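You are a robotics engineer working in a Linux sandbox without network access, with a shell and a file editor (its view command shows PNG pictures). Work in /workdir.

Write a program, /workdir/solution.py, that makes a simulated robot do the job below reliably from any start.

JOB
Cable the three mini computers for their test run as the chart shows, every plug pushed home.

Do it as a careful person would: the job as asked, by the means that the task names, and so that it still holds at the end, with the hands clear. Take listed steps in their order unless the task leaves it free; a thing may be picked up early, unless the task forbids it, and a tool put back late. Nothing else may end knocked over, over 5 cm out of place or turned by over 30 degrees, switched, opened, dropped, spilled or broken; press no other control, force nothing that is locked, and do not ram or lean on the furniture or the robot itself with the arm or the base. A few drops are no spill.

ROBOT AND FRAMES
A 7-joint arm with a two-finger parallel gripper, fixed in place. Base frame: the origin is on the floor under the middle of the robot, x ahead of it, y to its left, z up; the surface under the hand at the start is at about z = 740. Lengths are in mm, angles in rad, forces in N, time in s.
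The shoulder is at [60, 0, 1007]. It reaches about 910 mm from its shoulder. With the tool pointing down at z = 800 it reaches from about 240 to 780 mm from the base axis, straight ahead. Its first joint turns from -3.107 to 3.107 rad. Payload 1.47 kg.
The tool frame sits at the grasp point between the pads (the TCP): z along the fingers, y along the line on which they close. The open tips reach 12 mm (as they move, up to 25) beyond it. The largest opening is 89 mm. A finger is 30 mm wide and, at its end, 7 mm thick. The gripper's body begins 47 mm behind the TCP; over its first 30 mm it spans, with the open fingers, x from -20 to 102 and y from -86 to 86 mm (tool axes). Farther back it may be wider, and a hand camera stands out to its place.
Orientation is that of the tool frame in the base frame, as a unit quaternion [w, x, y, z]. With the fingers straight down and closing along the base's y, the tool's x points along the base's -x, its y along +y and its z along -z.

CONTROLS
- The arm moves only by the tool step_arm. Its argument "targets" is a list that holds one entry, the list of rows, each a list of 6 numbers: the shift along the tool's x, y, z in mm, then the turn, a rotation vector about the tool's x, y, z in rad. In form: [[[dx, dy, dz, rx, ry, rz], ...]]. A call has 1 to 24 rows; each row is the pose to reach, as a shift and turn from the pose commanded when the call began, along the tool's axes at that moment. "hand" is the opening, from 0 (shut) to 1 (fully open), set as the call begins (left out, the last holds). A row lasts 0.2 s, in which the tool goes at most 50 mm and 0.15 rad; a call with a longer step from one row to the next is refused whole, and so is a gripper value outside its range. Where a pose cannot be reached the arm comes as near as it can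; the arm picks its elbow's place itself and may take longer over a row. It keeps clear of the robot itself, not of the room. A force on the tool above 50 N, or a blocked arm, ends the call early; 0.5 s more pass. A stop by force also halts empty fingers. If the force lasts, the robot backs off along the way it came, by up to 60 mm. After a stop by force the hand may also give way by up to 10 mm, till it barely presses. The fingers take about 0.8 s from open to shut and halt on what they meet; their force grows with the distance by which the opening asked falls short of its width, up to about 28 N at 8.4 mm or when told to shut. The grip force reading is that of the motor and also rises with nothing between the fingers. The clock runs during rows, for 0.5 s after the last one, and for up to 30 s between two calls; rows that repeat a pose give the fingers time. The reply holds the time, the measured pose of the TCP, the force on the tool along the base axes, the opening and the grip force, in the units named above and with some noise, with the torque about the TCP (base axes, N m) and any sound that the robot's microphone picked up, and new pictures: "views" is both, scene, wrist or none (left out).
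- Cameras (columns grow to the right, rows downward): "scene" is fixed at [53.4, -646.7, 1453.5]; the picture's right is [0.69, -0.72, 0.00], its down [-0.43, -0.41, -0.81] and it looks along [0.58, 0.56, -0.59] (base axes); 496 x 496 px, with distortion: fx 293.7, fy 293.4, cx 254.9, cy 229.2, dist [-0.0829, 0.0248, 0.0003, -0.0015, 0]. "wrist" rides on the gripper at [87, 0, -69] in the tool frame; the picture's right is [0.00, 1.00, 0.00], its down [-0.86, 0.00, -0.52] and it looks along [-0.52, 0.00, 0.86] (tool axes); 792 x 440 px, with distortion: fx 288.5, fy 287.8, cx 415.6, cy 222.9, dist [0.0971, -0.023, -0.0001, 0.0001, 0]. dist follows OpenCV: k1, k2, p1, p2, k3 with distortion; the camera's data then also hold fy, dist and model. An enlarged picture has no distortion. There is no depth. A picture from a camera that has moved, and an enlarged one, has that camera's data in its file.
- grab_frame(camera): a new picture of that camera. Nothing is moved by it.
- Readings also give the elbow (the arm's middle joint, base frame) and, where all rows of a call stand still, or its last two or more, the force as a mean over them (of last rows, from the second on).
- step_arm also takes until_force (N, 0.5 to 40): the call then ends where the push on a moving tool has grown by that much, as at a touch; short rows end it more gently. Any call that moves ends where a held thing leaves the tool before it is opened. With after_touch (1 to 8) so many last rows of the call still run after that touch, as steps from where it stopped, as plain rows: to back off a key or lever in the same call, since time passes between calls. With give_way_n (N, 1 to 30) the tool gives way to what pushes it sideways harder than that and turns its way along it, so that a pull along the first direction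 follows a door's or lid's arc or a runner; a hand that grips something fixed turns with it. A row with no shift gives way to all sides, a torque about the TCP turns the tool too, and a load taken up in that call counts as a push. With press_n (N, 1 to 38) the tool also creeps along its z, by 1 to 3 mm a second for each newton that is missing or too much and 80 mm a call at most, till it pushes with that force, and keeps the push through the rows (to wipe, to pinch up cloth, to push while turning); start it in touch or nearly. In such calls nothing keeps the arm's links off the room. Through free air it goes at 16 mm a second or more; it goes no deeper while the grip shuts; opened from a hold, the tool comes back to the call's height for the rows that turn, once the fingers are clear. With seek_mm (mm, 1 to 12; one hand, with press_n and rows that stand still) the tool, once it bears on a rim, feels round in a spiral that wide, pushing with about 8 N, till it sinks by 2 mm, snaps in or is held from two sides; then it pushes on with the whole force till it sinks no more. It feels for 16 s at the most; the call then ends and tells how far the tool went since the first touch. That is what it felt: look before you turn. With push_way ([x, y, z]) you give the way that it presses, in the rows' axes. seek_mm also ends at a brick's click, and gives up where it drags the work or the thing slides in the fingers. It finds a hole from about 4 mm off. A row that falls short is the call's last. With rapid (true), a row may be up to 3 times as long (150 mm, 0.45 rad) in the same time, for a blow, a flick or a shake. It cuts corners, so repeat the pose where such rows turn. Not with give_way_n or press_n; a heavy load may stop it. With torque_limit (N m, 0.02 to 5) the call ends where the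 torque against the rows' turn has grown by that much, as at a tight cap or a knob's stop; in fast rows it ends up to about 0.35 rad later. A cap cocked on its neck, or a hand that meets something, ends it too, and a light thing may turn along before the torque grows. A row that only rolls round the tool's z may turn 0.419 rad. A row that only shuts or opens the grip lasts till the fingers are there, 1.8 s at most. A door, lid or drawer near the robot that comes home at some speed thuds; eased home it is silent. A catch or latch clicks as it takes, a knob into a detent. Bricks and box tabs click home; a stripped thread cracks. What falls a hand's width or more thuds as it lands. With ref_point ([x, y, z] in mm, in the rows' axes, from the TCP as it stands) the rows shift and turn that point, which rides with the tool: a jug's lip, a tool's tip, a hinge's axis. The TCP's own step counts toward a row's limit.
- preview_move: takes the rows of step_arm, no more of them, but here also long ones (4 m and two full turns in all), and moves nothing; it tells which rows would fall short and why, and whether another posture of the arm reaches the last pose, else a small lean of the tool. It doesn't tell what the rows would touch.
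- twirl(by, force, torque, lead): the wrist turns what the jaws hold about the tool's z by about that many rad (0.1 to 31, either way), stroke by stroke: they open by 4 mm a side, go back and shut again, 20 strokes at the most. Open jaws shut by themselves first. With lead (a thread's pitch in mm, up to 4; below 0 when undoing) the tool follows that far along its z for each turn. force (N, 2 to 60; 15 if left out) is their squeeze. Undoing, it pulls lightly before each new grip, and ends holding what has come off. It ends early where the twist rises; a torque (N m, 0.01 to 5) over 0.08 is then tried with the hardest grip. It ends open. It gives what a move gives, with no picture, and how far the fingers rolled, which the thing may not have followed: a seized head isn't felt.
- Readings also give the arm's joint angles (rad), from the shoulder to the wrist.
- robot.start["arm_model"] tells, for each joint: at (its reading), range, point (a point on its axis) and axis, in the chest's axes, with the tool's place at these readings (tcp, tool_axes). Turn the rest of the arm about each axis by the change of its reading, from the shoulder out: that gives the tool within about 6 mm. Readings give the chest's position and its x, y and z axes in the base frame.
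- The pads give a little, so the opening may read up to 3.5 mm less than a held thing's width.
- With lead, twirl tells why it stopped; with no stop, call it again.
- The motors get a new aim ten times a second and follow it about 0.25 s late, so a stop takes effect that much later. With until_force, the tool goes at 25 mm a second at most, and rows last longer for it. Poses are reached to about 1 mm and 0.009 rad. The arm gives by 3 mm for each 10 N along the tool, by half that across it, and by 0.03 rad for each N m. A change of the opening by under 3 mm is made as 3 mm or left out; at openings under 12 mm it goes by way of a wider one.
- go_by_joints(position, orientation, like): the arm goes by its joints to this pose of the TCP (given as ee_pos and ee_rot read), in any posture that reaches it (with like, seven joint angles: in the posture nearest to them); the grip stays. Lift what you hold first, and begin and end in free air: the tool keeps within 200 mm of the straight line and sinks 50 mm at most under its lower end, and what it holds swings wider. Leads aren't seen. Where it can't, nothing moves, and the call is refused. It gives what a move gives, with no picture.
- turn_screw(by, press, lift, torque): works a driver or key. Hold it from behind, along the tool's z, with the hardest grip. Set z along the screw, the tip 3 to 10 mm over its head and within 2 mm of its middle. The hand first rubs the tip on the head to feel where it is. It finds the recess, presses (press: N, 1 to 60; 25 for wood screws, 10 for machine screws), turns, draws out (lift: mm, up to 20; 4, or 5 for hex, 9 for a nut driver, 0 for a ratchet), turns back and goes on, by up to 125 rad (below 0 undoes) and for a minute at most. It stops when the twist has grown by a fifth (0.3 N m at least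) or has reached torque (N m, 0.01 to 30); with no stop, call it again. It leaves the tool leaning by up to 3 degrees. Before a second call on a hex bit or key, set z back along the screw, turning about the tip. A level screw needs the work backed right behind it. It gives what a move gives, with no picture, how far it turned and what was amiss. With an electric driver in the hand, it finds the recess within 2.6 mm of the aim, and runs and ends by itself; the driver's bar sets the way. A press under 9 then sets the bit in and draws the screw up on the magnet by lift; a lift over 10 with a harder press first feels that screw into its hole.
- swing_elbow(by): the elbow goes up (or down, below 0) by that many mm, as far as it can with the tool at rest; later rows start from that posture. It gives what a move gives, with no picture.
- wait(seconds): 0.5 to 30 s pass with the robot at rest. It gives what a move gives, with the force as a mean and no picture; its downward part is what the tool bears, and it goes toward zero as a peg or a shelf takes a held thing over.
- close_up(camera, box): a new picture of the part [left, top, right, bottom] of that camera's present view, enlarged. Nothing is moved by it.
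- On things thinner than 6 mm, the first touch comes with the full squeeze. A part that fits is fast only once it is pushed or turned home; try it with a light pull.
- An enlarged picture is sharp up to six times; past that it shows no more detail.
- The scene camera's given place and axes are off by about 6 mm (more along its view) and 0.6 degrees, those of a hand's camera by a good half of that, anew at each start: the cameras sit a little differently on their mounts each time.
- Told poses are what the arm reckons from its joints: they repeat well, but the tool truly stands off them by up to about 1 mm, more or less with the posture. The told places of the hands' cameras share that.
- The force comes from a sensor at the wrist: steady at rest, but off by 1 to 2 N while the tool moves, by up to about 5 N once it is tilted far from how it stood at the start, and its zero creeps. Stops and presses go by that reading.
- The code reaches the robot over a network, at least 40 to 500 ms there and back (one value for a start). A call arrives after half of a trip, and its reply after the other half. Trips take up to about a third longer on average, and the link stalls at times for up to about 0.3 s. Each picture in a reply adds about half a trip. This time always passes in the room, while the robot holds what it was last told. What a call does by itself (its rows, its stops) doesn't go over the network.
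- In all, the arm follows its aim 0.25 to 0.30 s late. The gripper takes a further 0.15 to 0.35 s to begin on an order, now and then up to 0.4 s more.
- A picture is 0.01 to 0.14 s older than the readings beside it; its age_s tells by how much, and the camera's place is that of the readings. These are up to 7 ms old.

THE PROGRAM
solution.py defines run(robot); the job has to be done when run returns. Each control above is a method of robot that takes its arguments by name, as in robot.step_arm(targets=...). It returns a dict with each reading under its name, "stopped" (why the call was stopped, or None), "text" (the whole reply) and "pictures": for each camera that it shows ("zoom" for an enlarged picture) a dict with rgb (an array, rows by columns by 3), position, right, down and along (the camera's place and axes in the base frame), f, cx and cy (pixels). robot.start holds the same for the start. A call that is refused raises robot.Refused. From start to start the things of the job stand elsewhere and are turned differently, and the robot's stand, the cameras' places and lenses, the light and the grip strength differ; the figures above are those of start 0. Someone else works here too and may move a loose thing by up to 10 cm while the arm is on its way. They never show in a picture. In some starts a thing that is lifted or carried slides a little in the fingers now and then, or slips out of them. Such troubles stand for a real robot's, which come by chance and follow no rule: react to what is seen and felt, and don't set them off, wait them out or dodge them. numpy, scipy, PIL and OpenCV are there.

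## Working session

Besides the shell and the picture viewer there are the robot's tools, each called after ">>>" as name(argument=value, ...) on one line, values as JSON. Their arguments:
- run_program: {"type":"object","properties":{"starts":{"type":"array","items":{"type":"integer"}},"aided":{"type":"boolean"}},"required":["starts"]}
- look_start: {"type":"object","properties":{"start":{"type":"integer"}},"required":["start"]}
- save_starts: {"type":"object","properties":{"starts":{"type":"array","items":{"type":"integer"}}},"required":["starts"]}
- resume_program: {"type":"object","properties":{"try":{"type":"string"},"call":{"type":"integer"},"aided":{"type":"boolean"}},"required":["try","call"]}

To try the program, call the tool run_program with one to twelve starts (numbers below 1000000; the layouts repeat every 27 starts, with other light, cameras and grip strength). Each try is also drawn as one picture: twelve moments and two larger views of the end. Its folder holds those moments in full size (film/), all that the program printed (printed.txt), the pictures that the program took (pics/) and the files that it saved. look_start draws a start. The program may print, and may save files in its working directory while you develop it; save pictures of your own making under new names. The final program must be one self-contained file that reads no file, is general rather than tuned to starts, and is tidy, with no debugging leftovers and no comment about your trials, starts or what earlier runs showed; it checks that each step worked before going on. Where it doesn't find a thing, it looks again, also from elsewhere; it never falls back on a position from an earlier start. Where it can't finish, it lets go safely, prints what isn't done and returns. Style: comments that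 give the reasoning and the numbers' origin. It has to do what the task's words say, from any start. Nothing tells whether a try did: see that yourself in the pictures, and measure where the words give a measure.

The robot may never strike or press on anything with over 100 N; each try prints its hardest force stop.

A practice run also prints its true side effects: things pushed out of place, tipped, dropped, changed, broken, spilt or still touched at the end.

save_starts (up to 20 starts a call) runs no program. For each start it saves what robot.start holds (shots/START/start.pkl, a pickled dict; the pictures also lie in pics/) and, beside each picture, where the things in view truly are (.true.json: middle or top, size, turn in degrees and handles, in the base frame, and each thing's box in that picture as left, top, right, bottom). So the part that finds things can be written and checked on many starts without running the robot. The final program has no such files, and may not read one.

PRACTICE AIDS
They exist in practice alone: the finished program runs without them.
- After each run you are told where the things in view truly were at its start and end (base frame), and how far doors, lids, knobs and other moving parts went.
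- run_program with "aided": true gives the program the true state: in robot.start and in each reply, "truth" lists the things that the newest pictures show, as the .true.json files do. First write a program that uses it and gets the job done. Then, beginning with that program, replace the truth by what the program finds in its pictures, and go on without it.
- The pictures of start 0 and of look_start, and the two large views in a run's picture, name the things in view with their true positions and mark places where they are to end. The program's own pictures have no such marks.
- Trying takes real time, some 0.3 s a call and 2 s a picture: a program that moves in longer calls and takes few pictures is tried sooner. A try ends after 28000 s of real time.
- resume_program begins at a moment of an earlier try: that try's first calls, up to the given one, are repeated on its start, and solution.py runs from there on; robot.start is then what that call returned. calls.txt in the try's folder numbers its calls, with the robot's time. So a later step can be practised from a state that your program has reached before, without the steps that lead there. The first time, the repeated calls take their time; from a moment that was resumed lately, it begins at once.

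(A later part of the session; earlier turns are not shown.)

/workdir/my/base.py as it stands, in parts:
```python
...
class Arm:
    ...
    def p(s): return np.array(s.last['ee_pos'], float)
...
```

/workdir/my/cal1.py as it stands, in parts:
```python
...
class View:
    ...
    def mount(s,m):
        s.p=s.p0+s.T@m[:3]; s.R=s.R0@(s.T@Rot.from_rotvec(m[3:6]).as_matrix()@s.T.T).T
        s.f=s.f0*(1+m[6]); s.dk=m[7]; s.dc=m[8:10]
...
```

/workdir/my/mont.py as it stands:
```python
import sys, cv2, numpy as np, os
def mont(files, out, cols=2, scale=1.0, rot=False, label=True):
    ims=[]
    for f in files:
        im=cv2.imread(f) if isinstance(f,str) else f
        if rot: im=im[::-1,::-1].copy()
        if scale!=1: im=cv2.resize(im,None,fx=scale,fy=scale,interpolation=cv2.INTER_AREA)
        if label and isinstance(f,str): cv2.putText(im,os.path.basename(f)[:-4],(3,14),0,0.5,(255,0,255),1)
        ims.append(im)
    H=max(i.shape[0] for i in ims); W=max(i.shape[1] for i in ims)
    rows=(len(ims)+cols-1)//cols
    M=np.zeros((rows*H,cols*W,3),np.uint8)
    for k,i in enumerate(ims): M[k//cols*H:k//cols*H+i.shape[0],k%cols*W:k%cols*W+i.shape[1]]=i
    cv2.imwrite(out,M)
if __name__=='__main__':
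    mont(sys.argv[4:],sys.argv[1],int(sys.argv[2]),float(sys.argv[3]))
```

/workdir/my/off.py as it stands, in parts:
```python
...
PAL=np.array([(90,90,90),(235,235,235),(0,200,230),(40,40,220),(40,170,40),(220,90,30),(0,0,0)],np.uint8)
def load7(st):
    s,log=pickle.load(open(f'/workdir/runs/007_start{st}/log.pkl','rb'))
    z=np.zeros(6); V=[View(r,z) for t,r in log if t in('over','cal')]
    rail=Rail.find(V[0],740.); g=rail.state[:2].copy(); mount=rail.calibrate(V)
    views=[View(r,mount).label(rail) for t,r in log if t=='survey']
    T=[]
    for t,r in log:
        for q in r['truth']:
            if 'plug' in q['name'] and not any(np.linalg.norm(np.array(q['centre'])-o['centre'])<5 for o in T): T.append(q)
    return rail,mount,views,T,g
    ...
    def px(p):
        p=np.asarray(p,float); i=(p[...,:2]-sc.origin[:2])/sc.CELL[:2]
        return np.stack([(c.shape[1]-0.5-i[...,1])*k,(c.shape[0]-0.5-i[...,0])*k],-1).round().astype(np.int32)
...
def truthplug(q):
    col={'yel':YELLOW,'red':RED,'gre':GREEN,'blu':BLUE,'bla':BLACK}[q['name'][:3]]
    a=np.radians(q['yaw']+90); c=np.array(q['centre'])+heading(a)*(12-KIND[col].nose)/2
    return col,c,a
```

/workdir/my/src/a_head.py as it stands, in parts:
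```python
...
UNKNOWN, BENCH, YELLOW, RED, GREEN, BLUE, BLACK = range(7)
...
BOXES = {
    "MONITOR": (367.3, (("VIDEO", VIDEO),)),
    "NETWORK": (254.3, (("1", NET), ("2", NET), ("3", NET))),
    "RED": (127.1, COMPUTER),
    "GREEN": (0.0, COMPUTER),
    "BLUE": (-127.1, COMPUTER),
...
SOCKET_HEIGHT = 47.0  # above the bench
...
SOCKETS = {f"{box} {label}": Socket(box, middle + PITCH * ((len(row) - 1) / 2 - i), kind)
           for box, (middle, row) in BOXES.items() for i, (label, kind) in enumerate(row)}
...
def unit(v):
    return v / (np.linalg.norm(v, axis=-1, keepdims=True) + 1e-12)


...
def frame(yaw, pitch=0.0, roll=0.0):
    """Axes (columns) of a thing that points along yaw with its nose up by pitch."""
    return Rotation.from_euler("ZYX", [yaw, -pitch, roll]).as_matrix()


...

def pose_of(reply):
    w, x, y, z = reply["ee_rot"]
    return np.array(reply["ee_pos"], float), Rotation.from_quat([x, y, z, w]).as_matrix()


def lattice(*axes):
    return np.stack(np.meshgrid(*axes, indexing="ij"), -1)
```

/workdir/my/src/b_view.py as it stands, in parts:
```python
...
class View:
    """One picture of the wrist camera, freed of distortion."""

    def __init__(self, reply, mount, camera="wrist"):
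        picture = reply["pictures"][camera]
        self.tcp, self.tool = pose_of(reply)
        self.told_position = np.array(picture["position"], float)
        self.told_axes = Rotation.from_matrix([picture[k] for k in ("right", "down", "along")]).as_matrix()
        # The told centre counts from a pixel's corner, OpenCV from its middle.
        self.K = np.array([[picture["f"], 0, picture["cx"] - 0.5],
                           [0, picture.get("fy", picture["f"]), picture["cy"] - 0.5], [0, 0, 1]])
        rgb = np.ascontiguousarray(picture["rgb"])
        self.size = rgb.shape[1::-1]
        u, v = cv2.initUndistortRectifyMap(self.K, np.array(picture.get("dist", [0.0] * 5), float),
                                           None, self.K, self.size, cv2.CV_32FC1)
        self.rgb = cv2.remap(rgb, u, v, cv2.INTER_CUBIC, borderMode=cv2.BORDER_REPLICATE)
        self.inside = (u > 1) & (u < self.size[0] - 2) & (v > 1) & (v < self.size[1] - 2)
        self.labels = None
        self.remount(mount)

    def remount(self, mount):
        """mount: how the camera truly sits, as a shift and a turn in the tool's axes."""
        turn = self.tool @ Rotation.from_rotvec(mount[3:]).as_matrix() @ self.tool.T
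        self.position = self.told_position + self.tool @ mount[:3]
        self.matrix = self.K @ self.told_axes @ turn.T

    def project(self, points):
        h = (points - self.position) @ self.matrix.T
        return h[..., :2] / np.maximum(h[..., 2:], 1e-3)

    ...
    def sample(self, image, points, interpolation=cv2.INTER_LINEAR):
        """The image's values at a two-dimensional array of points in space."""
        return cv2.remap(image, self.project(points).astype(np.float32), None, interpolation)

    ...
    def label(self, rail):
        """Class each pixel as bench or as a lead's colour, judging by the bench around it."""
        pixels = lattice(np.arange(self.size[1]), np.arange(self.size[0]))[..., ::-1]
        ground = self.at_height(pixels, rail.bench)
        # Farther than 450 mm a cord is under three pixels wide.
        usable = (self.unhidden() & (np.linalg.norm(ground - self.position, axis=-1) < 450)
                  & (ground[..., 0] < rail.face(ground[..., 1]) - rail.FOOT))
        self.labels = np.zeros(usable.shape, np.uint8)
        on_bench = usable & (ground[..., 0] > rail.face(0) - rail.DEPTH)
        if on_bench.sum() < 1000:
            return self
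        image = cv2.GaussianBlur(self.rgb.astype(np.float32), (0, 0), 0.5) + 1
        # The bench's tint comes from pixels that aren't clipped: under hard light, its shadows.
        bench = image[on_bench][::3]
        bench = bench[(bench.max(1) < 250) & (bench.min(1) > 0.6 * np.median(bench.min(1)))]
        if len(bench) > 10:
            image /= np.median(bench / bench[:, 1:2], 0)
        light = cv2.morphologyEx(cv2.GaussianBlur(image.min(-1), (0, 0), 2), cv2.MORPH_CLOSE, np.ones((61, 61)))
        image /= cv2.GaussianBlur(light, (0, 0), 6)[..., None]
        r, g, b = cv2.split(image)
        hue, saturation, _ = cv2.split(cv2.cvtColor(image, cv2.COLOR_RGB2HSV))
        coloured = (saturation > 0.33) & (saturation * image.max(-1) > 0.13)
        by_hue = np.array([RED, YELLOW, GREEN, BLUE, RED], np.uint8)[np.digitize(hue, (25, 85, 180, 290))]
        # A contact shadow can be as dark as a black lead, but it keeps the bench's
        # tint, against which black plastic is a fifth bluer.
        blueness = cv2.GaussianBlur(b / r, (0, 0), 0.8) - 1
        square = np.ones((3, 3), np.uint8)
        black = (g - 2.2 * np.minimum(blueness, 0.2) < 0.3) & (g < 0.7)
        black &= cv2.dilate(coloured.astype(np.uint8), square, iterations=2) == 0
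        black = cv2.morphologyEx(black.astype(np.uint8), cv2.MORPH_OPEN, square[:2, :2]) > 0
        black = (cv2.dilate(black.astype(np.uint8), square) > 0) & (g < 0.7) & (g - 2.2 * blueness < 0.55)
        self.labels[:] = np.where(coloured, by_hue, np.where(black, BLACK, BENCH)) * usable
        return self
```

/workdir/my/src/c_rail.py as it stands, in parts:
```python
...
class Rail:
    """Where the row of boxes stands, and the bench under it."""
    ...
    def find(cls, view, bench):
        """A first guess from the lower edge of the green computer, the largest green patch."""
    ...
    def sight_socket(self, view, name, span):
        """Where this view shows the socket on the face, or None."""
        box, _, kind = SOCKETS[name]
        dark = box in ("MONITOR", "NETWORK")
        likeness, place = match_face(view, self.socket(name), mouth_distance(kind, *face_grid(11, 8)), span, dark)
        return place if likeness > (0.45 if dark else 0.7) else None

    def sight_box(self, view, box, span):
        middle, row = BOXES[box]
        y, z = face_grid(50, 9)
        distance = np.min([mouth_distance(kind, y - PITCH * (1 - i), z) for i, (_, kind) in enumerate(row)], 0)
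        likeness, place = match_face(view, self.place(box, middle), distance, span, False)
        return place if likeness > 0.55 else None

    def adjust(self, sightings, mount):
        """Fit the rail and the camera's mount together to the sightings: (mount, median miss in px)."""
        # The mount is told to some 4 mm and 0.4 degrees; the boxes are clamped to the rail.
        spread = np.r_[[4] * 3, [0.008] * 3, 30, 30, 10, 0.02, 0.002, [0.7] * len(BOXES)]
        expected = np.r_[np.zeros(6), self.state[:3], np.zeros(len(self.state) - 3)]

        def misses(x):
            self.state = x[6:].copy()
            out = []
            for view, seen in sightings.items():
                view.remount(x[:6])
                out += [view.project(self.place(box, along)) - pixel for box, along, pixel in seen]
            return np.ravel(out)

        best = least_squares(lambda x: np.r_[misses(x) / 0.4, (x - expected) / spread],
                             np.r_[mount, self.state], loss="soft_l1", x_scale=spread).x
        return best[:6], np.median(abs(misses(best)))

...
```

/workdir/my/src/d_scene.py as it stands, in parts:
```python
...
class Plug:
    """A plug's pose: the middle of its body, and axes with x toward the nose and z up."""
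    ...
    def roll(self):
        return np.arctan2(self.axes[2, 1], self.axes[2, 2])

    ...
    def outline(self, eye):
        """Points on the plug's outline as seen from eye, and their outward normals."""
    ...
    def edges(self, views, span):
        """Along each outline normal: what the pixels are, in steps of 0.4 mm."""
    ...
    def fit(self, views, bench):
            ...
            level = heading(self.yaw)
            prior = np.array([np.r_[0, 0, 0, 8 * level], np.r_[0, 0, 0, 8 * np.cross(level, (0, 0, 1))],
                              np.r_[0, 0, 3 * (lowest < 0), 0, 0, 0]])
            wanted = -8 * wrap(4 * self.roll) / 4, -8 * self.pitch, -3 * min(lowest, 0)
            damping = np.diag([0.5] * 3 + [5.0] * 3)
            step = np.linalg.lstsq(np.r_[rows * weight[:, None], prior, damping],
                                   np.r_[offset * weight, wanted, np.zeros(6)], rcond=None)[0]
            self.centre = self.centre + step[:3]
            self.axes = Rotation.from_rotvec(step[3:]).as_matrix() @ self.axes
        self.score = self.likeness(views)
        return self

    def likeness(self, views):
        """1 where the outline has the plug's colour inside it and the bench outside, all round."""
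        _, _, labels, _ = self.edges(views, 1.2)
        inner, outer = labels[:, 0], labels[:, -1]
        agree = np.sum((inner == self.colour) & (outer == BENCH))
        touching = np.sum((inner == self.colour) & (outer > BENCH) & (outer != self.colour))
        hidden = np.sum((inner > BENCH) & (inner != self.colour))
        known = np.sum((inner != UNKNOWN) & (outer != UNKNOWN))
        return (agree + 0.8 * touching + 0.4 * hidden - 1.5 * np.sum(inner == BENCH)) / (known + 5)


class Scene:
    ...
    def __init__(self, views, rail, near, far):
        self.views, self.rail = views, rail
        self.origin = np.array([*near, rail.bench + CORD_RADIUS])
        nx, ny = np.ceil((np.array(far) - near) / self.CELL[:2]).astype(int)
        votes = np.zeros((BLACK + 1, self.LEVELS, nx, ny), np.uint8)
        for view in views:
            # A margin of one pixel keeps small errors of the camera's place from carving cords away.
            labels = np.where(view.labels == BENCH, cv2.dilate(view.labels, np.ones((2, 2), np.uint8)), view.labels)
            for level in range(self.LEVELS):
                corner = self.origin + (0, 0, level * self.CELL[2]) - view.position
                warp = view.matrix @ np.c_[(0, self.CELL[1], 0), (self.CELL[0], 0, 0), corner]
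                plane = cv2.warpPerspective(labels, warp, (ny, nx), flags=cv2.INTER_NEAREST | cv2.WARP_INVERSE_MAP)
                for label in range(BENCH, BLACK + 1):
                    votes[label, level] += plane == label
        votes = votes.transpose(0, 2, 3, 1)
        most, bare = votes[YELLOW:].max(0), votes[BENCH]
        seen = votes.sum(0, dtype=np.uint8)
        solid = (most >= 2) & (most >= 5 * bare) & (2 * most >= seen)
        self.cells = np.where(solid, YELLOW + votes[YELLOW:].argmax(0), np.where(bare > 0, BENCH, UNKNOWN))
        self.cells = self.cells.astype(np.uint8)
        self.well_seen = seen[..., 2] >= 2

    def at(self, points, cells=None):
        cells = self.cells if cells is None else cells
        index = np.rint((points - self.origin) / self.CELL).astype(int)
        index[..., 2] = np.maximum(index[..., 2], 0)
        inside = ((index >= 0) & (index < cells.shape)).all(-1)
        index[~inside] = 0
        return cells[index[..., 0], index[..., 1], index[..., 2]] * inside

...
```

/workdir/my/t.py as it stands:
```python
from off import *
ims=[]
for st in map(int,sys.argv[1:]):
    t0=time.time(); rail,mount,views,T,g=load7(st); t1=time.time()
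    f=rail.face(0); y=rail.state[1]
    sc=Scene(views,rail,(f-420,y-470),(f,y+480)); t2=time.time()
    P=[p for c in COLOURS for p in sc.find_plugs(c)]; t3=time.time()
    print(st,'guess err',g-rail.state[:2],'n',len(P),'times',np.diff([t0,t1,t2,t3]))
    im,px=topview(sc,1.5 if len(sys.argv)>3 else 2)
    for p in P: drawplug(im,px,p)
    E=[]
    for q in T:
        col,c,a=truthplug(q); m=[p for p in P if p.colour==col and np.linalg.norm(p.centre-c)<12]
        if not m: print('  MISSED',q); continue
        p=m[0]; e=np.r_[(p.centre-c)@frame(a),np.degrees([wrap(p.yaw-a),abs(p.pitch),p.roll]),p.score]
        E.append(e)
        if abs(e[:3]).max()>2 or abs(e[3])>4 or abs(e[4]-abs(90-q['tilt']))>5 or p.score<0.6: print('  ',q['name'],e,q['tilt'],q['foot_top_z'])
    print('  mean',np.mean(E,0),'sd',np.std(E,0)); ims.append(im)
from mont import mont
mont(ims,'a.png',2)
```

```bash
cd /workdir/my
python - <<'E'
import re
h=open('src/a_head.py').read()
h=h.replace('''def pose_of(reply):
    w, x, y, z = reply["ee_rot"]
    return np.array(reply["ee_pos"], float), Rotation.from_quat([x, y, z, w]).as_matrix()


''','''def turn(rotation_vector):
    return Rotation.from_rotvec(rotation_vector).as_matrix()


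def told_pose(reply):
    w, x, y, z = reply["ee_rot"]
    return np.array(reply["ee_pos"], float), Rotation.from_quat([x, y, z, w]).as_matrix()


''')
h+='''class ArmModel:
    """The arm's geometry, and the small errors of its joints' zeros and of its camera's mount."""

    def __init__(self, start):
        model = start["arm_model"]
        chest, origin = np.array(start["chest axes"]).T, np.array(start["chest position"])
        self.zero = np.array(model["at"])
        self.limits = np.array(model["range"]).T
        self.points = np.array(model["point"]) @ chest.T + origin
        self.axes = unit(np.array(model["axis"]) @ chest.T)
        self.tcp, self.tool = chest @ model["tcp"] + origin, chest @ np.array(model["tool_axes"]).T
        self.errors = np.zeros(13)   # seven joints; the camera's shift and turn in the tool's axes

    def forward(self, joints):
        """The tool's place and axes, and its shift and turn per radian of each joint."""
        axes, shift, points, spins = np.eye(3), np.zeros(3), [], []
        for point, axis, step in zip(self.points, self.axes, turn(self.axes * (joints - self.zero)[:, None])):
            points.append(axes @ point + shift)
            spins.append(axes @ axis)
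            shift, axes = shift + axes @ (point - step @ point), axes @ step
        tcp = axes @ self.tcp + shift
        return tcp, axes @ self.tool, np.c_[np.cross(spins, tcp - np.array(points)), spins].T

    def inverse(self, tcp, tool, joints):
        """Joint angles near the given ones that reach the pose, or None."""
        low, high = self.limits[0] + 0.08, self.limits[1] - 0.08
        scale = np.array([1, 1, 1, 200, 200, 200])     # a radian counts as 200 mm
        joints = np.array(joints, float)
        for _ in range(60):
            place, axes, jacobian = self.forward(joints)
            miss = np.r_[tcp - place, Rotation.from_matrix(tool @ axes.T).as_rotvec()] * scale
            if np.linalg.norm(miss) < 0.3:
                return joints
            jacobian = jacobian * scale[:, None]
            for _ in range(3):
                step = jacobian.T @ np.linalg.solve(jacobian @ jacobian.T + 25 * np.eye(6), miss)
                stuck = ((joints <= low) & (step < 0)) | ((joints >= high) & (step > 0))
                if not stuck.any():
                    break
                jacobian[:, stuck] = 0
            joints = np.clip(joints + step * min(1, 0.3 / (abs(step).max() + 1e-9)), low, high)
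        return None

    def true_pose(self, told, jacobian):
        error = jacobian @ self.errors[:7]
        return told[0] + error[:3], turn(error[3:]) @ told[1]


'''
open('src/a_head.py','w').write(h)

v=open('src/b_view.py').read()
a=v.index('    def __init__'); b=v.index('        # The told centre')
v=v[:a]+'''    def __init__(self, reply, model, camera="wrist"):
        picture = reply["pictures"][camera]
        self.told = tcp, tool = told_pose(reply)
        self.jacobian = model.forward(np.array(reply["joint angles"]))[2]
        self.seat = (np.array(picture["position"], float) - tcp) @ tool
        self.aim = Rotation.from_matrix([picture[k] for k in ("right", "down", "along")]).as_matrix() @ tool
'''+v[b:]
a=v.index('        self.remount(mount)'); b=v.index('    def project')
v=v[:a]+'''        self.correct(model)

    def correct(self, model):
        self.tcp, self.tool = model.true_pose(self.told, self.jacobian)
        self.position = self.tcp + self.tool @ (self.seat + model.errors[7:10])
        self.matrix = self.K @ self.aim @ (self.tool @ turn(model.errors[10:])).T

'''+v[b:]
a=v.index('        image = cv2.GaussianBlur(self.rgb'); 
v=v[:a]+'''        image = cv2.GaussianBlur(self.rgb.astype(np.float32), (0, 0), 0.5) + 1
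        image /= bench_tint(image[on_bench][::3])
        light = cv2.morphologyEx(cv2.GaussianBlur(image.min(-1), (0, 0), 2), cv2.MORPH_CLOSE, np.ones((61, 61)))
        image /= cv2.GaussianBlur(light, (0, 0), 6)[..., None]
        r, g, b = cv2.split(image)
        hue, saturation, value = cv2.split(cv2.cvtColor(image, cv2.COLOR_RGB2HSV))
        square = np.ones((3, 3), np.uint8)
        # A coloured lead ends where its saturation has fallen to about half.
        peak = cv2.dilate(saturation * (saturation * value > 0.15), square, iterations=2)
        coloured = (peak > 0.36) & (saturation > np.maximum(0.5 * peak, 0.24))
        by_hue = np.array([RED, YELLOW, GREEN, BLUE, RED], np.uint8)[np.digitize(hue, (25, 85, 180, 290))]
        # A contact shadow can be as dark as a black lead, but it keeps the bench's
        # tint, against which black plastic is a fifth bluer.
        shade = g - 2.2 * np.minimum(cv2.GaussianBlur(b / r, (0, 0), 0.8) - 1, 0.2)
        black = (shade < 0.3) & (g < 0.7) & (cv2.dilate(coloured.astype(np.uint8), square, iterations=2) == 0)
        black = cv2.morphologyEx(black.astype(np.uint8), cv2.MORPH_OPEN, square[:2, :2])
        black = (cv2.dilate(black, square) > 0) & (g < 0.7) & (shade < 0.55)
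        self.labels[:] = np.where(coloured, by_hue, np.where(black, BLACK, BENCH)) * usable
        return self


def bench_tint(pixels):
    """The bench's colour, from pixels that mostly show it."""
    usual = np.median(pixels, 0)
    if usual.max() < 248:
        return usual / usual[1]
    # Overexposed: only the soft shadows keep the tint.  They are the most yellow of the pale pixels.
    pale = pixels[(pixels.max(1) < 250) & (pixels.min(1) > 0.72 * pixels.max(1)) & (pixels[:, 1] > 170)]
    if len(pale) < 10:
        return np.ones(3, np.float32)
    yellowness = pale[:, 0] / pale[:, 2]
    shadows = pale[yellowness >= np.percentile(yellowness, 60)]
    return np.median(shadows / shadows[:, 1:2], 0)


'''
open('src/b_view.py','w').write(v)

r=open('src/c_rail.py').read()
a=r.index('    def adjust')
r=r[:a]+'''    def adjust(self, sightings, model):
        """Fit the rail and the arm's errors together to the sightings; the median miss in px."""
        # Joints err by a few mrad, the mount by some 4 mm and 0.4 degrees; the boxes are clamped.
        spread = np.r_[[0.003] * 7, [4] * 3, [0.008] * 3, 30, 30, 10, 0.02, 0.001, [0.5] * len(BOXES)]
        expected = np.r_[np.zeros(13), self.state[:3], np.zeros(len(self.state) - 3)]

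        def misses(x):
            model.errors, self.state = x[:13].copy(), x[13:].copy()
            out = []
            for view, seen in sightings.items():
                view.correct(model)
                out += [view.project(self.place(box, along)) - pixel for box, along, pixel in seen]
            return np.ravel(out)

        best = least_squares(lambda x: np.r_[misses(x) / 0.4, (x - expected) / spread],
                             np.r_[model.errors, self.state], loss="soft_l1", x_scale=spread).x
        return np.median(abs(misses(best)))

    def calibrate(self, views, model):
        """First by whole boxes, then by single sockets.  True if the views came to agree."""
        for span in (16, 4, 2.5):
            sightings = {}
            for view in views:
                view.correct(model)
                if span > 10:
                    seen = [(box, BOXES[box][0], self.sight_box(view, box, span))
                            for box in ("RED", "GREEN", "BLUE", "HUB")]
                else:
                    seen = [(s.box, s.along, self.sight_socket(view, name, span)) for name, s in SOCKETS.items()]
                sightings[view] = [(box, along, view.project(p)) for box, along, p in seen if p is not None]
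            if sum(len(seen) > 0 for seen in sightings.values()) < 4:
                return False
            miss = self.adjust(sightings, model)
        self.bench = self.state[2] - SOCKET_HEIGHT
        return miss < 0.5


'''
open('src/c_rail.py','w').write(r)

s=open('src/d_scene.py').read()
s=s.replace("Rotation.from_rotvec(step[3:]).as_matrix()","turn(step[3:])")
a=s.index('        votes = np.zeros('); b=s.index('    def at(')
s=s[:a]+'''        warps = [[view.matrix @ np.c_[(0, self.CELL[1], 0), (self.CELL[0], 0, 0),
                                      self.origin + (0, 0, level * self.CELL[2]) - view.position]
                  for level in range(self.LEVELS)] for view in views]

        def spread(image, levels):
            """Each cell gets the value of the pixel that looks through it."""
            flags = cv2.INTER_NEAREST | cv2.WARP_INVERSE_MAP
            return np.array([cv2.warpPerspective(image, warp, (ny, nx), flags=flags) for warp in levels])

        votes = np.zeros((BLACK + 1, self.LEVELS, nx, ny), np.uint8)
        for view, levels in zip(views, warps):
            # A margin of half a pixel keeps small errors of the camera's place from carving cords away.
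            labels = np.where(view.labels == BENCH, cv2.dilate(view.labels, np.ones((2, 2), np.uint8)), view.labels)
            cells = spread(labels, levels)
            for label in range(BENCH, BLACK + 1):
                votes[label] += cells == label
        most, bare, seen = votes[YELLOW:].max(0), votes[BENCH], votes.sum(0, dtype=np.uint8)
        support = most * ((most >= 2) & (most >= 5 * bare) & (2 * most >= seen))
        # Two views can meet in a ghost.  A cell is kept if, for some view, nothing
        # along its line of sight is borne out by more views.
        solid = np.zeros(support.shape, bool)
        for view, levels in zip(views, warps):
            best = np.max([cv2.warpPerspective(plane, warp, view.size, flags=cv2.INTER_NEAREST)
                           for plane, warp in zip(support, levels)], 0)
            best = spread(cv2.dilate(best, np.ones((3, 3), np.uint8)) * (view.labels > BENCH), levels)
            solid |= (best > 0) & (support >= np.minimum(best, 4))
        cells = np.where(solid, YELLOW + votes[YELLOW:].argmax(0), np.where(seen > 1, BENCH, UNKNOWN))
        self.cells = np.ascontiguousarray(cells.astype(np.uint8).transpose(1, 2, 0))
        self.well_seen = seen[2] >= 2

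'''+s[b:]
open('src/d_scene.py','w').write(s)
o=open('off.py').read()
a=o.index("    z=np.zeros(6)"); b=o.index("    T=[]")
o=o[:a]+'''    mount=ArmModel(s); V=[View(r,mount) for t,r in log if t in('over','cal')]
    rail=Rail.find(V[0],740.); g=rail.state[:2].copy(); ok=rail.calibrate(V,mount); assert ok
    views=[View(r,mount).label(rail) for t,r in log if t=='survey']
'''+o[b:]
open('off.py','w').write(o)
E
sed -i "s/print('  MISSED',q)/print('  MISSED',q['name'],q['centre'])/" t.py; python t.py 10 4 22 18 25 8
```

```text
10 guess err [-10.07  -3.12] n 14 times [1.96 0.76 1.69]
   green network plug [-0.14 -0.99  0.85  0.14  2.34  2.15  0.54] 90 [740.0, 753.0]
   black power plug [-2.04 -0.98  0.6   0.98  4.94  3.46  0.46] 90 [740.0, 752.0]
  mean [-1.08 -1.36  0.55  0.01  3.18  0.55  0.71] sd [0.59 0.44 0.5  0.48 0.98 1.98 0.13]
4 guess err [1.06 4.61] n 14 times [1.78 0.98 1.36]
   red network plug [-2.41  0.6   0.42 -0.18  0.53 -0.43  0.89] 90 [740.0, 753.0]
   black power plug [-2.51  0.39  0.38  0.37  3.3   5.55  0.73] 90 [740.0, 752.0]
  mean [-1.77  0.74  0.3   0.07  2.16  0.34  0.85] sd [0.44 0.29 0.38 0.41 1.14 2.64 0.09]
22 guess err [4.4  2.16] n 14 times [1.83 0.82 1.63]
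   yellow video plug [-2.43 -1.23  0.16  0.1   2.52 -3.81  0.84] 90 [740.0, 752.0]
   red network plug [-2.42 -1.17  0.37 -0.02  3.04  0.38  0.86] 90 [740.0, 753.0]
   red network plug [-2.14 -1.46 -0.57  0.07  1.11 -3.53  0.86] 89 [740.0, 754.0]
   green network plug [-1.84 -1.17  0.05  0.78  0.71 -0.73  0.52] 90 [740.0, 753.0]
   green network plug [-2.12 -1.54  0.22  0.03  1.77  1.1   0.67] 90 [740.0, 753.0]
   black power plug [-2.31 -0.34 -0.2   0.78  2.73  4.57  0.84] 90 [740.0, 752.0]
   black power plug [-2.47 -0.28 -0.64  0.16  1.62  1.63  0.85] 90 [740.0, 752.0]
  mean [-2.04 -1.09 -0.02  0.26  1.75  0.11  0.8 ] sd [0.4  0.42 0.34 0.36 0.74 2.45 0.11]
18 guess err [ 5.83 -1.04] n 9 times [1.88 0.9  2.35]
   yellow video plug [ 0.   -0.9   0.23  0.9   2.95  2.3   0.57] 90 [740.0, 752.0]
   yellow video plug [-0.14 -0.63  1.19 -0.01  7.43  3.88  0.39] 90 [740.0, 752.0]
   red network plug [-0.18 -0.64  0.95  0.38  4.72 -1.01  0.32] 90 [740.0, 753.0]
   green network plug [-1.35 -0.66  1.8  -0.67  5.19  7.74  0.32] 90 [740.0, 753.0]
   green network plug [-1.12 -1.07  1.13 -0.24  3.11  6.33  0.47] 90 [740.0, 753.0]
   blue network plug [-0.67 -1.34  0.88  0.3   4.57 -4.31  0.58] 90 [740.0, 753.0]
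  MISSED black power plug [619.0, -251.0, 746.0]
  MISSED black power plug [627.0, -293.0, 746.0]
  mean [-0.67 -1.01  0.82  0.17  4.06  2.28  0.49] sd [0.48 0.4  0.62 0.47 1.83 3.62 0.12]
25 guess err [-9.43 -0.72] n 14 times [1.68 0.81 1.7 ]
   green network plug [-1.49 -0.49  1.71 -0.96  5.12 -4.74  0.51] 90 [740.0, 753.0]
   black power plug [-1.42  1.08 -0.22 -0.68  1.63  5.8   0.42] 88 [740.0, 753.0]
   black power plug [-2.01  1.03  1.01  0.26  5.84  2.62  0.36] 90 [740.0, 752.0]
   yellow video plug [-1.47 -0.37  1.52 -0.02  6.08  3.69  0.77] 90 [740.0, 752.0]
  mean [-1.46  0.46  0.7  -0.11  3.45  2.28  0.69] sd [0.27 0.49 0.64 0.42 1.69 2.95 0.17]
8 guess err [-8.86 -3.93] n 14 times [1.83 0.64 1.49]
  mean [-0.39  0.49  0.52  0.03  2.8   1.62  0.78] sd [0.33 0.44 0.3  0.32 0.74 2.34 0.09]
```

View /workdir/my/a.png

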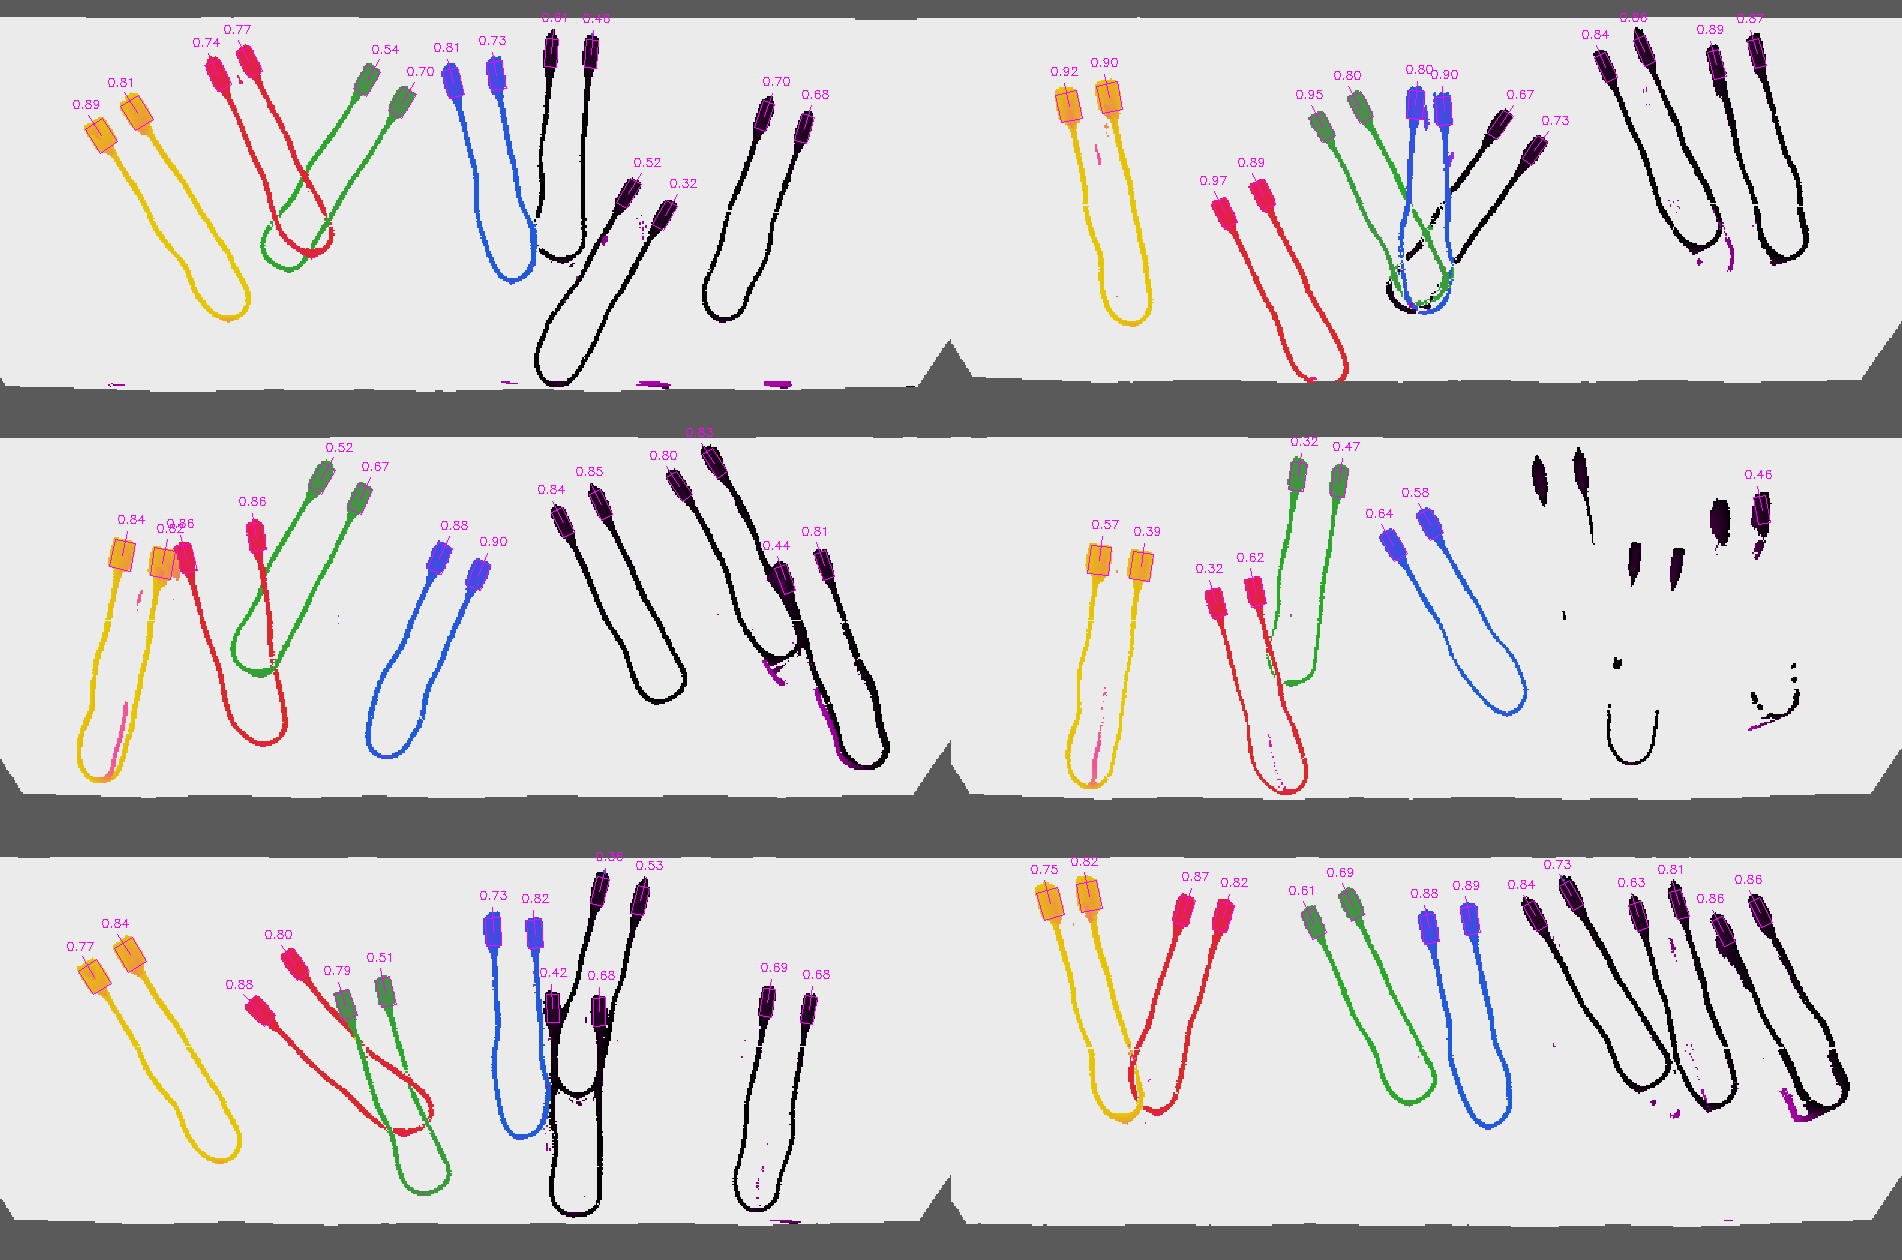

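```bash
cd /workdir/my; cat >> off.py <<'E'
def crop(v,p,half=45,k=3):
    u=v.project(p.centre if hasattr(p,'centre') else np.array(p,float)); M=np.array([[k,0,k*(half-u[0])],[0,k,k*(half-u[1])]],float); n=2*half*k
    a=cv2.warpAffine(v.rgb[...,::-1],M,(n,n),flags=cv2.INTER_NEAREST); b=cv2.warpAffine(PAL[v.labels],M,(n,n),flags=cv2.INTER_NEAREST)
    if hasattr(p,'centre'):
        for q in v.project(p.outline(v.position)[0])@M[:,:2].T+M[:,2]:
            for im in(a,b): cv2.circle(im,tuple(map(int,q.round())),1,(255,0,255),-1)
    return np.vstack([a,b])
def nearviews(views,c,n=6):
    c=np.array(c,float)
    return sorted((v for v in views if v.sample(v.labels,c[None,None],0)),key=lambda v:np.linalg.norm(v.position-c))[:n]
E
cat > t3.py <<'E'
from off import *
from mont import mont
ims=[]
for st,k in ((18,-1),(18,0),(10,-2),(22,4)):
    rail,mount,views,T,g=load7(st); col,c,a=truthplug(T[k]); p=Plug(col,c,frame(a)).fit(views,rail.bench); print(st,p.score,p.centre-c,np.degrees([p.pitch,p.roll]))
    V=nearviews(views,c); ims+=[crop(v,p,40,3) for v in V]+[np.zeros((10,10,3),np.uint8)]*(6-len(V))
    if st==18:
        for v in V: 
            im=v.rgb[:250].reshape(-1,3).astype(np.float32)+1; print(np.median(im,0),bench_tint(im),end=' ')
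mont(ims,'a.png',6)
E
python t3.py
```

```text
18 0.09 [-0.85 -0.3   0.71] [ 4.79 -1.33]
[256. 256. 256.] [1.01 1.   0.86] [256. 256. 256.] [1.01 1.   0.86] [256. 256. 255.] [1.01 1.   0.86] [256. 256. 256.] [1.02 1.   0.85] [256. 256. 256.] [1.01 1.   0.88] [256. 256. 256.] [1.03 1.   0.86] 18 0.5257510729613734 [-0.16 -0.92  0.68] [4.34 4.67]
[255. 255. 235.] [1.01 1.   0.85] [256. 256. 248.] [1.02 1.   0.85] [256. 256. 247.] [0.98 1.   0.95] [256. 256. 256.] [1.05 1.   0.85] [256. 256. 256.] [1.02 1.   0.85] [256. 256. 256.] [1.04 1.   0.86] 10 0.6596244131455399 [-1.19 -0.41 -0.07] [3.23 0.95]
22 0.46481481481481485 [-2.14  0.01  0.16] [ 1.06 -0.11]
```

View /workdir/my/a.png

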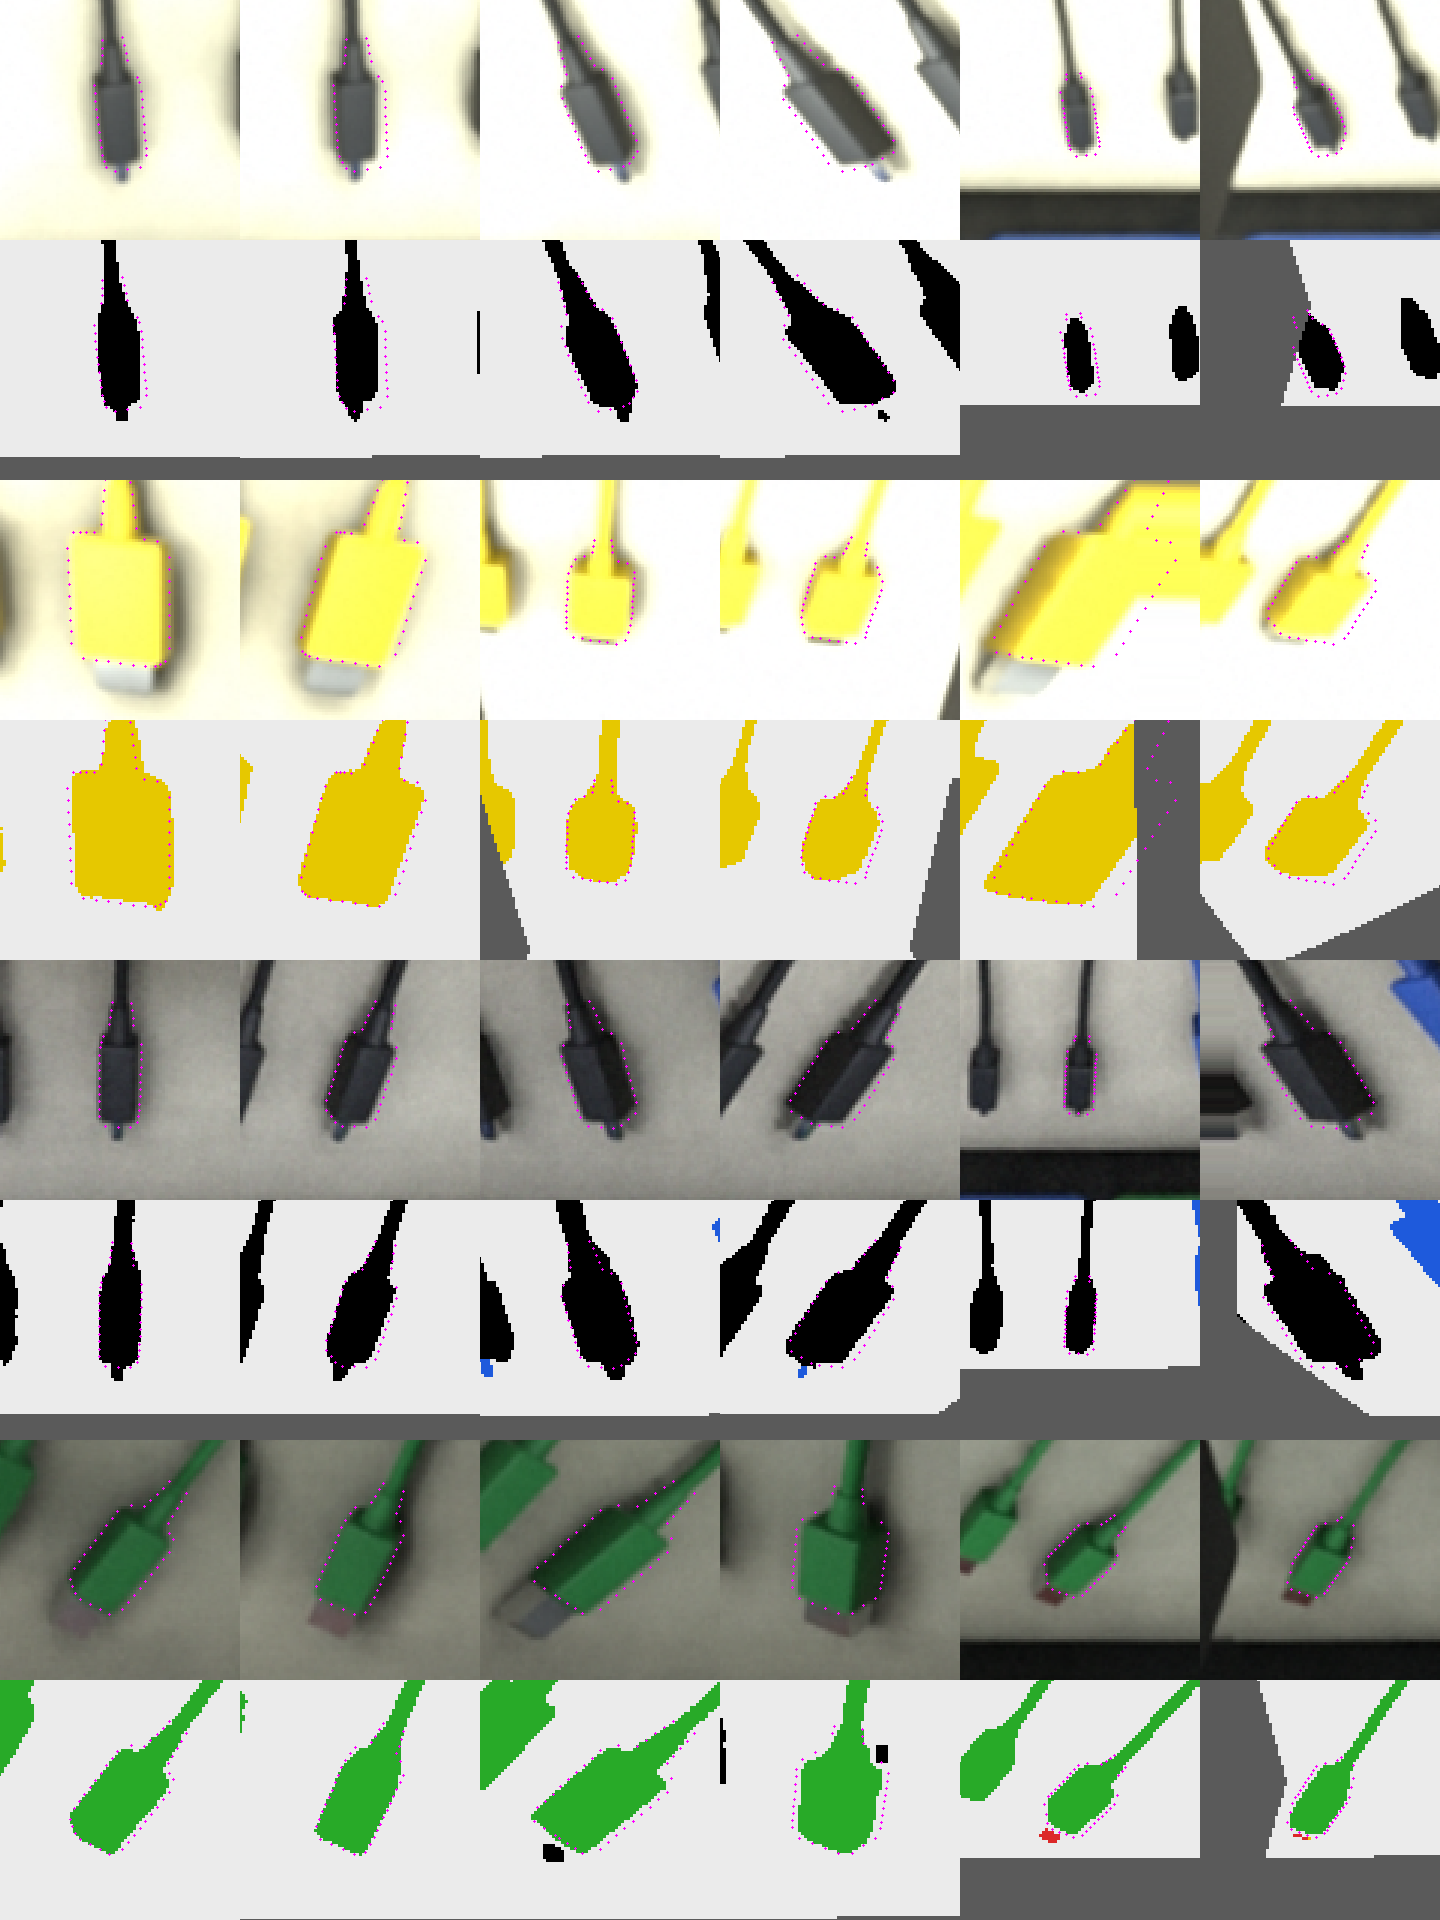

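```bash
cd /workdir/my; python - <<'E'
v=open('src/b_view.py').read()
a=v.index('        image = cv2.GaussianBlur(self.rgb'); b=v.index('def bench_tint')
v=v[:a]+'''        self.labels[:] = classify(self.rgb, on_bench) * usable
        return self


def box(size):
    return np.ones((size, size), np.uint8)


def grown(mask, pixels):
    return cv2.dilate(mask.astype(np.uint8), box(2 * pixels + 1)) > 0


def classify(rgb, on_bench):
    """Class each pixel as bench or as a lead's colour, judging by the bench around it."""
    image = cv2.GaussianBlur(rgb.astype(np.float32), (0, 0), 0.5) + 1
    image /= bench_tint(image[on_bench][::3])
    light = cv2.morphologyEx(cv2.GaussianBlur(image.min(-1), (0, 0), 2), cv2.MORPH_CLOSE, box(61))
    image /= cv2.GaussianBlur(light, (0, 0), 6)[..., None]
    r, g, b = cv2.split(image)
    weakest = image.min(-1)      # low on every lead, whatever its colour
    hue, saturation, value = cv2.split(cv2.cvtColor(image, cv2.COLOR_RGB2HSV))
    peak = cv2.dilate(saturation * (saturation * value > 0.15), box(5))
    coloured = (peak > 0.36) & (saturation > np.maximum(0.6 * peak, 0.27))
    by_hue = np.array([RED, YELLOW, GREEN, BLUE, RED], np.uint8)[np.digitize(hue, (25, 85, 180, 290))]
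    # A contact shadow can be as dark as a black lead, but it keeps the bench's tint, against
    # which black plastic is a fifth bluer.  A far cord is paler, but a thin sharp line.
    shade = g - 2.2 * np.minimum(cv2.GaussianBlur(b / r, (0, 0), 0.8) - 1, 0.2)
    thin = cv2.morphologyEx(weakest, cv2.MORPH_BLACKHAT, box(7)) > 0.3
    black = ((shade < 0.27) | thin) & (g < 0.7) & ~grown(coloured, 2)
    black = cv2.morphologyEx(black.astype(np.uint8), cv2.MORPH_OPEN, box(2), anchor=(0, 0)) > 0
    black = np.roll(black, (1, 1), (0, 1))
    labels = np.where(coloured, by_hue, np.where(black, BLACK, BENCH)).astype(np.uint8)
    # Blur mixes light, not pixel values: a lead's edge is where half the bench's light is reached.
    linear = np.minimum(weakest, 1.1) ** 2.2
    bright, dark = cv2.dilate(linear, box(5)), cv2.erode(linear, box(5))
    fringe = (linear < (bright + dark) / 2) & (bright > dark + 0.35)
    for _ in range(2):
        wider = cv2.dilate(labels, cv2.getStructuringElement(cv2.MORPH_CROSS, (3, 3)))
        labels = np.where((labels == BENCH) & fringe, wider, labels)
    return labels


'''+v[b:]
v=v.replace('''        """Class each pixel as bench or as a lead's colour, judging by the bench around it."""
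        pixels''','''        """Class the pixels that look at the bench in front of the rail."""
        pixels''')
v=v.replace('''    black = cv2.morphologyEx(black.astype(np.uint8), cv2.MORPH_OPEN, box(2), anchor=(0, 0)) > 0
    black = np.roll(black, (1, 1), (0, 1))
''','''    black = ndimage.binary_opening(black, box(2))
''')
v=v.replace('def box(size)','def square(size)').replace('box(','square(')
open('src/b_view.py','w').write(v)
s=open('src/d_scene.py').read()
s=s.replace('''            # A margin of half a pixel keeps small errors of the camera's place from carving cords away.
            labels = np.where(view.labels == BENCH, cv2.dilate(view.labels, np.ones((2, 2), np.uint8)), view.labels)
            cells = spread(labels, levels)
''','''            cells = spread(view.labels, levels)
''').replace("self.edges(views, 1.2)","self.edges(views, 1.6)").replace("np.ones((3, 3), np.uint8)","square(3)")
open('src/d_scene.py','w').write(s)
E
python t.py 10 18 23 12 3 20 25 4 22 8 13 24 | grep -v "^   [a-z]"
```

```text
10 guess err [-10.07  -3.12] n 14 times [2.34 1.09 1.18]
  mean [-1.22 -1.61  0.55 -0.42  2.41 -0.12  0.89] sd [0.84 0.4  0.62 0.82 1.25 3.73 0.04]
18 guess err [ 5.83 -1.04] n 14 times [2.22 0.83 2.03]
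  mean [-0.74 -1.33  0.6  -0.67  4.28  0.33  0.73] sd [0.52 0.37 0.57 0.81 2.38 2.78 0.14]
23 guess err [2.   1.75] n 14 times [2.06 0.73 1.15]
  mean [-1.49  0.81  1.02  0.21  2.32 -1.41  0.89] sd [0.35 0.42 0.31 0.74 0.96 3.05 0.05]
12 guess err [ 0.94 -3.08] n 14 times [1.9  0.66 1.3 ]
  mean [-1.82 -0.52  0.4  -0.01  2.36 -1.28  0.89] sd [0.52 0.34 0.46 0.49 1.55 2.76 0.07]
3 guess err [-4.37 -6.58] n 14 times [1.91 0.69 1.32]
  mean [-1.41  0.47  0.82 -0.12  2.3  -1.31  0.79] sd [0.2  0.35 0.28 0.35 0.85 3.21 0.18]
20 guess err [-0.15 -2.75] n 14 times [1.87 0.72 1.44]
  mean [-1.51 -1.1  -0.01  0.06  1.74  0.27  0.85] sd [0.66 0.57 0.19 0.69 1.24 1.37 0.12]
25 guess err [-9.43 -0.72] n 14 times [2.   0.71 1.28]
  mean [-1.46  0.22  0.43 -0.08  2.17  0.14  0.86] sd [0.34 0.44 0.66 0.54 1.42 2.02 0.1 ]
4 guess err [1.06 4.61] n 14 times [1.84 0.69 1.11]
  mean [-1.8   0.52  0.39 -0.21  1.95 -0.79  0.89] sd [0.52 0.5  0.51 0.56 1.54 2.44 0.05]
22 guess err [4.4  2.16] n 14 times [2.01 0.64 1.34]
  mean [-2.01 -1.36  0.01 -0.29  1.27 -1.34  0.89] sd [0.56 0.58 0.4  0.72 1.   2.72 0.07]
8 guess err [-8.86 -3.93] n 14 times [1.92 0.71 1.32]
  mean [-0.4   0.38  0.47  0.17  2.03  1.59  0.89] sd [0.28 0.39 0.36 0.31 1.13 2.48 0.06]
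13 guess err [-3.06 -1.4 ] n 14 times [1.83 0.77 1.23]
  mean [-2.   -1.    0.37 -0.44  1.75 -0.59  0.86] sd [0.61 0.5  0.65 0.44 2.14 3.42 0.08]
24 guess err [-7.   -1.44] n 13 times [1.76 0.76 1.26]
  MISSED black power plug [667.0, -407.0, 746.0]
  mean [-2.08  0.52  0.6  -0.41  1.82 -3.25  0.86] sd [0.42 0.56 0.4  0.45 1.07 2.52 0.06]
```

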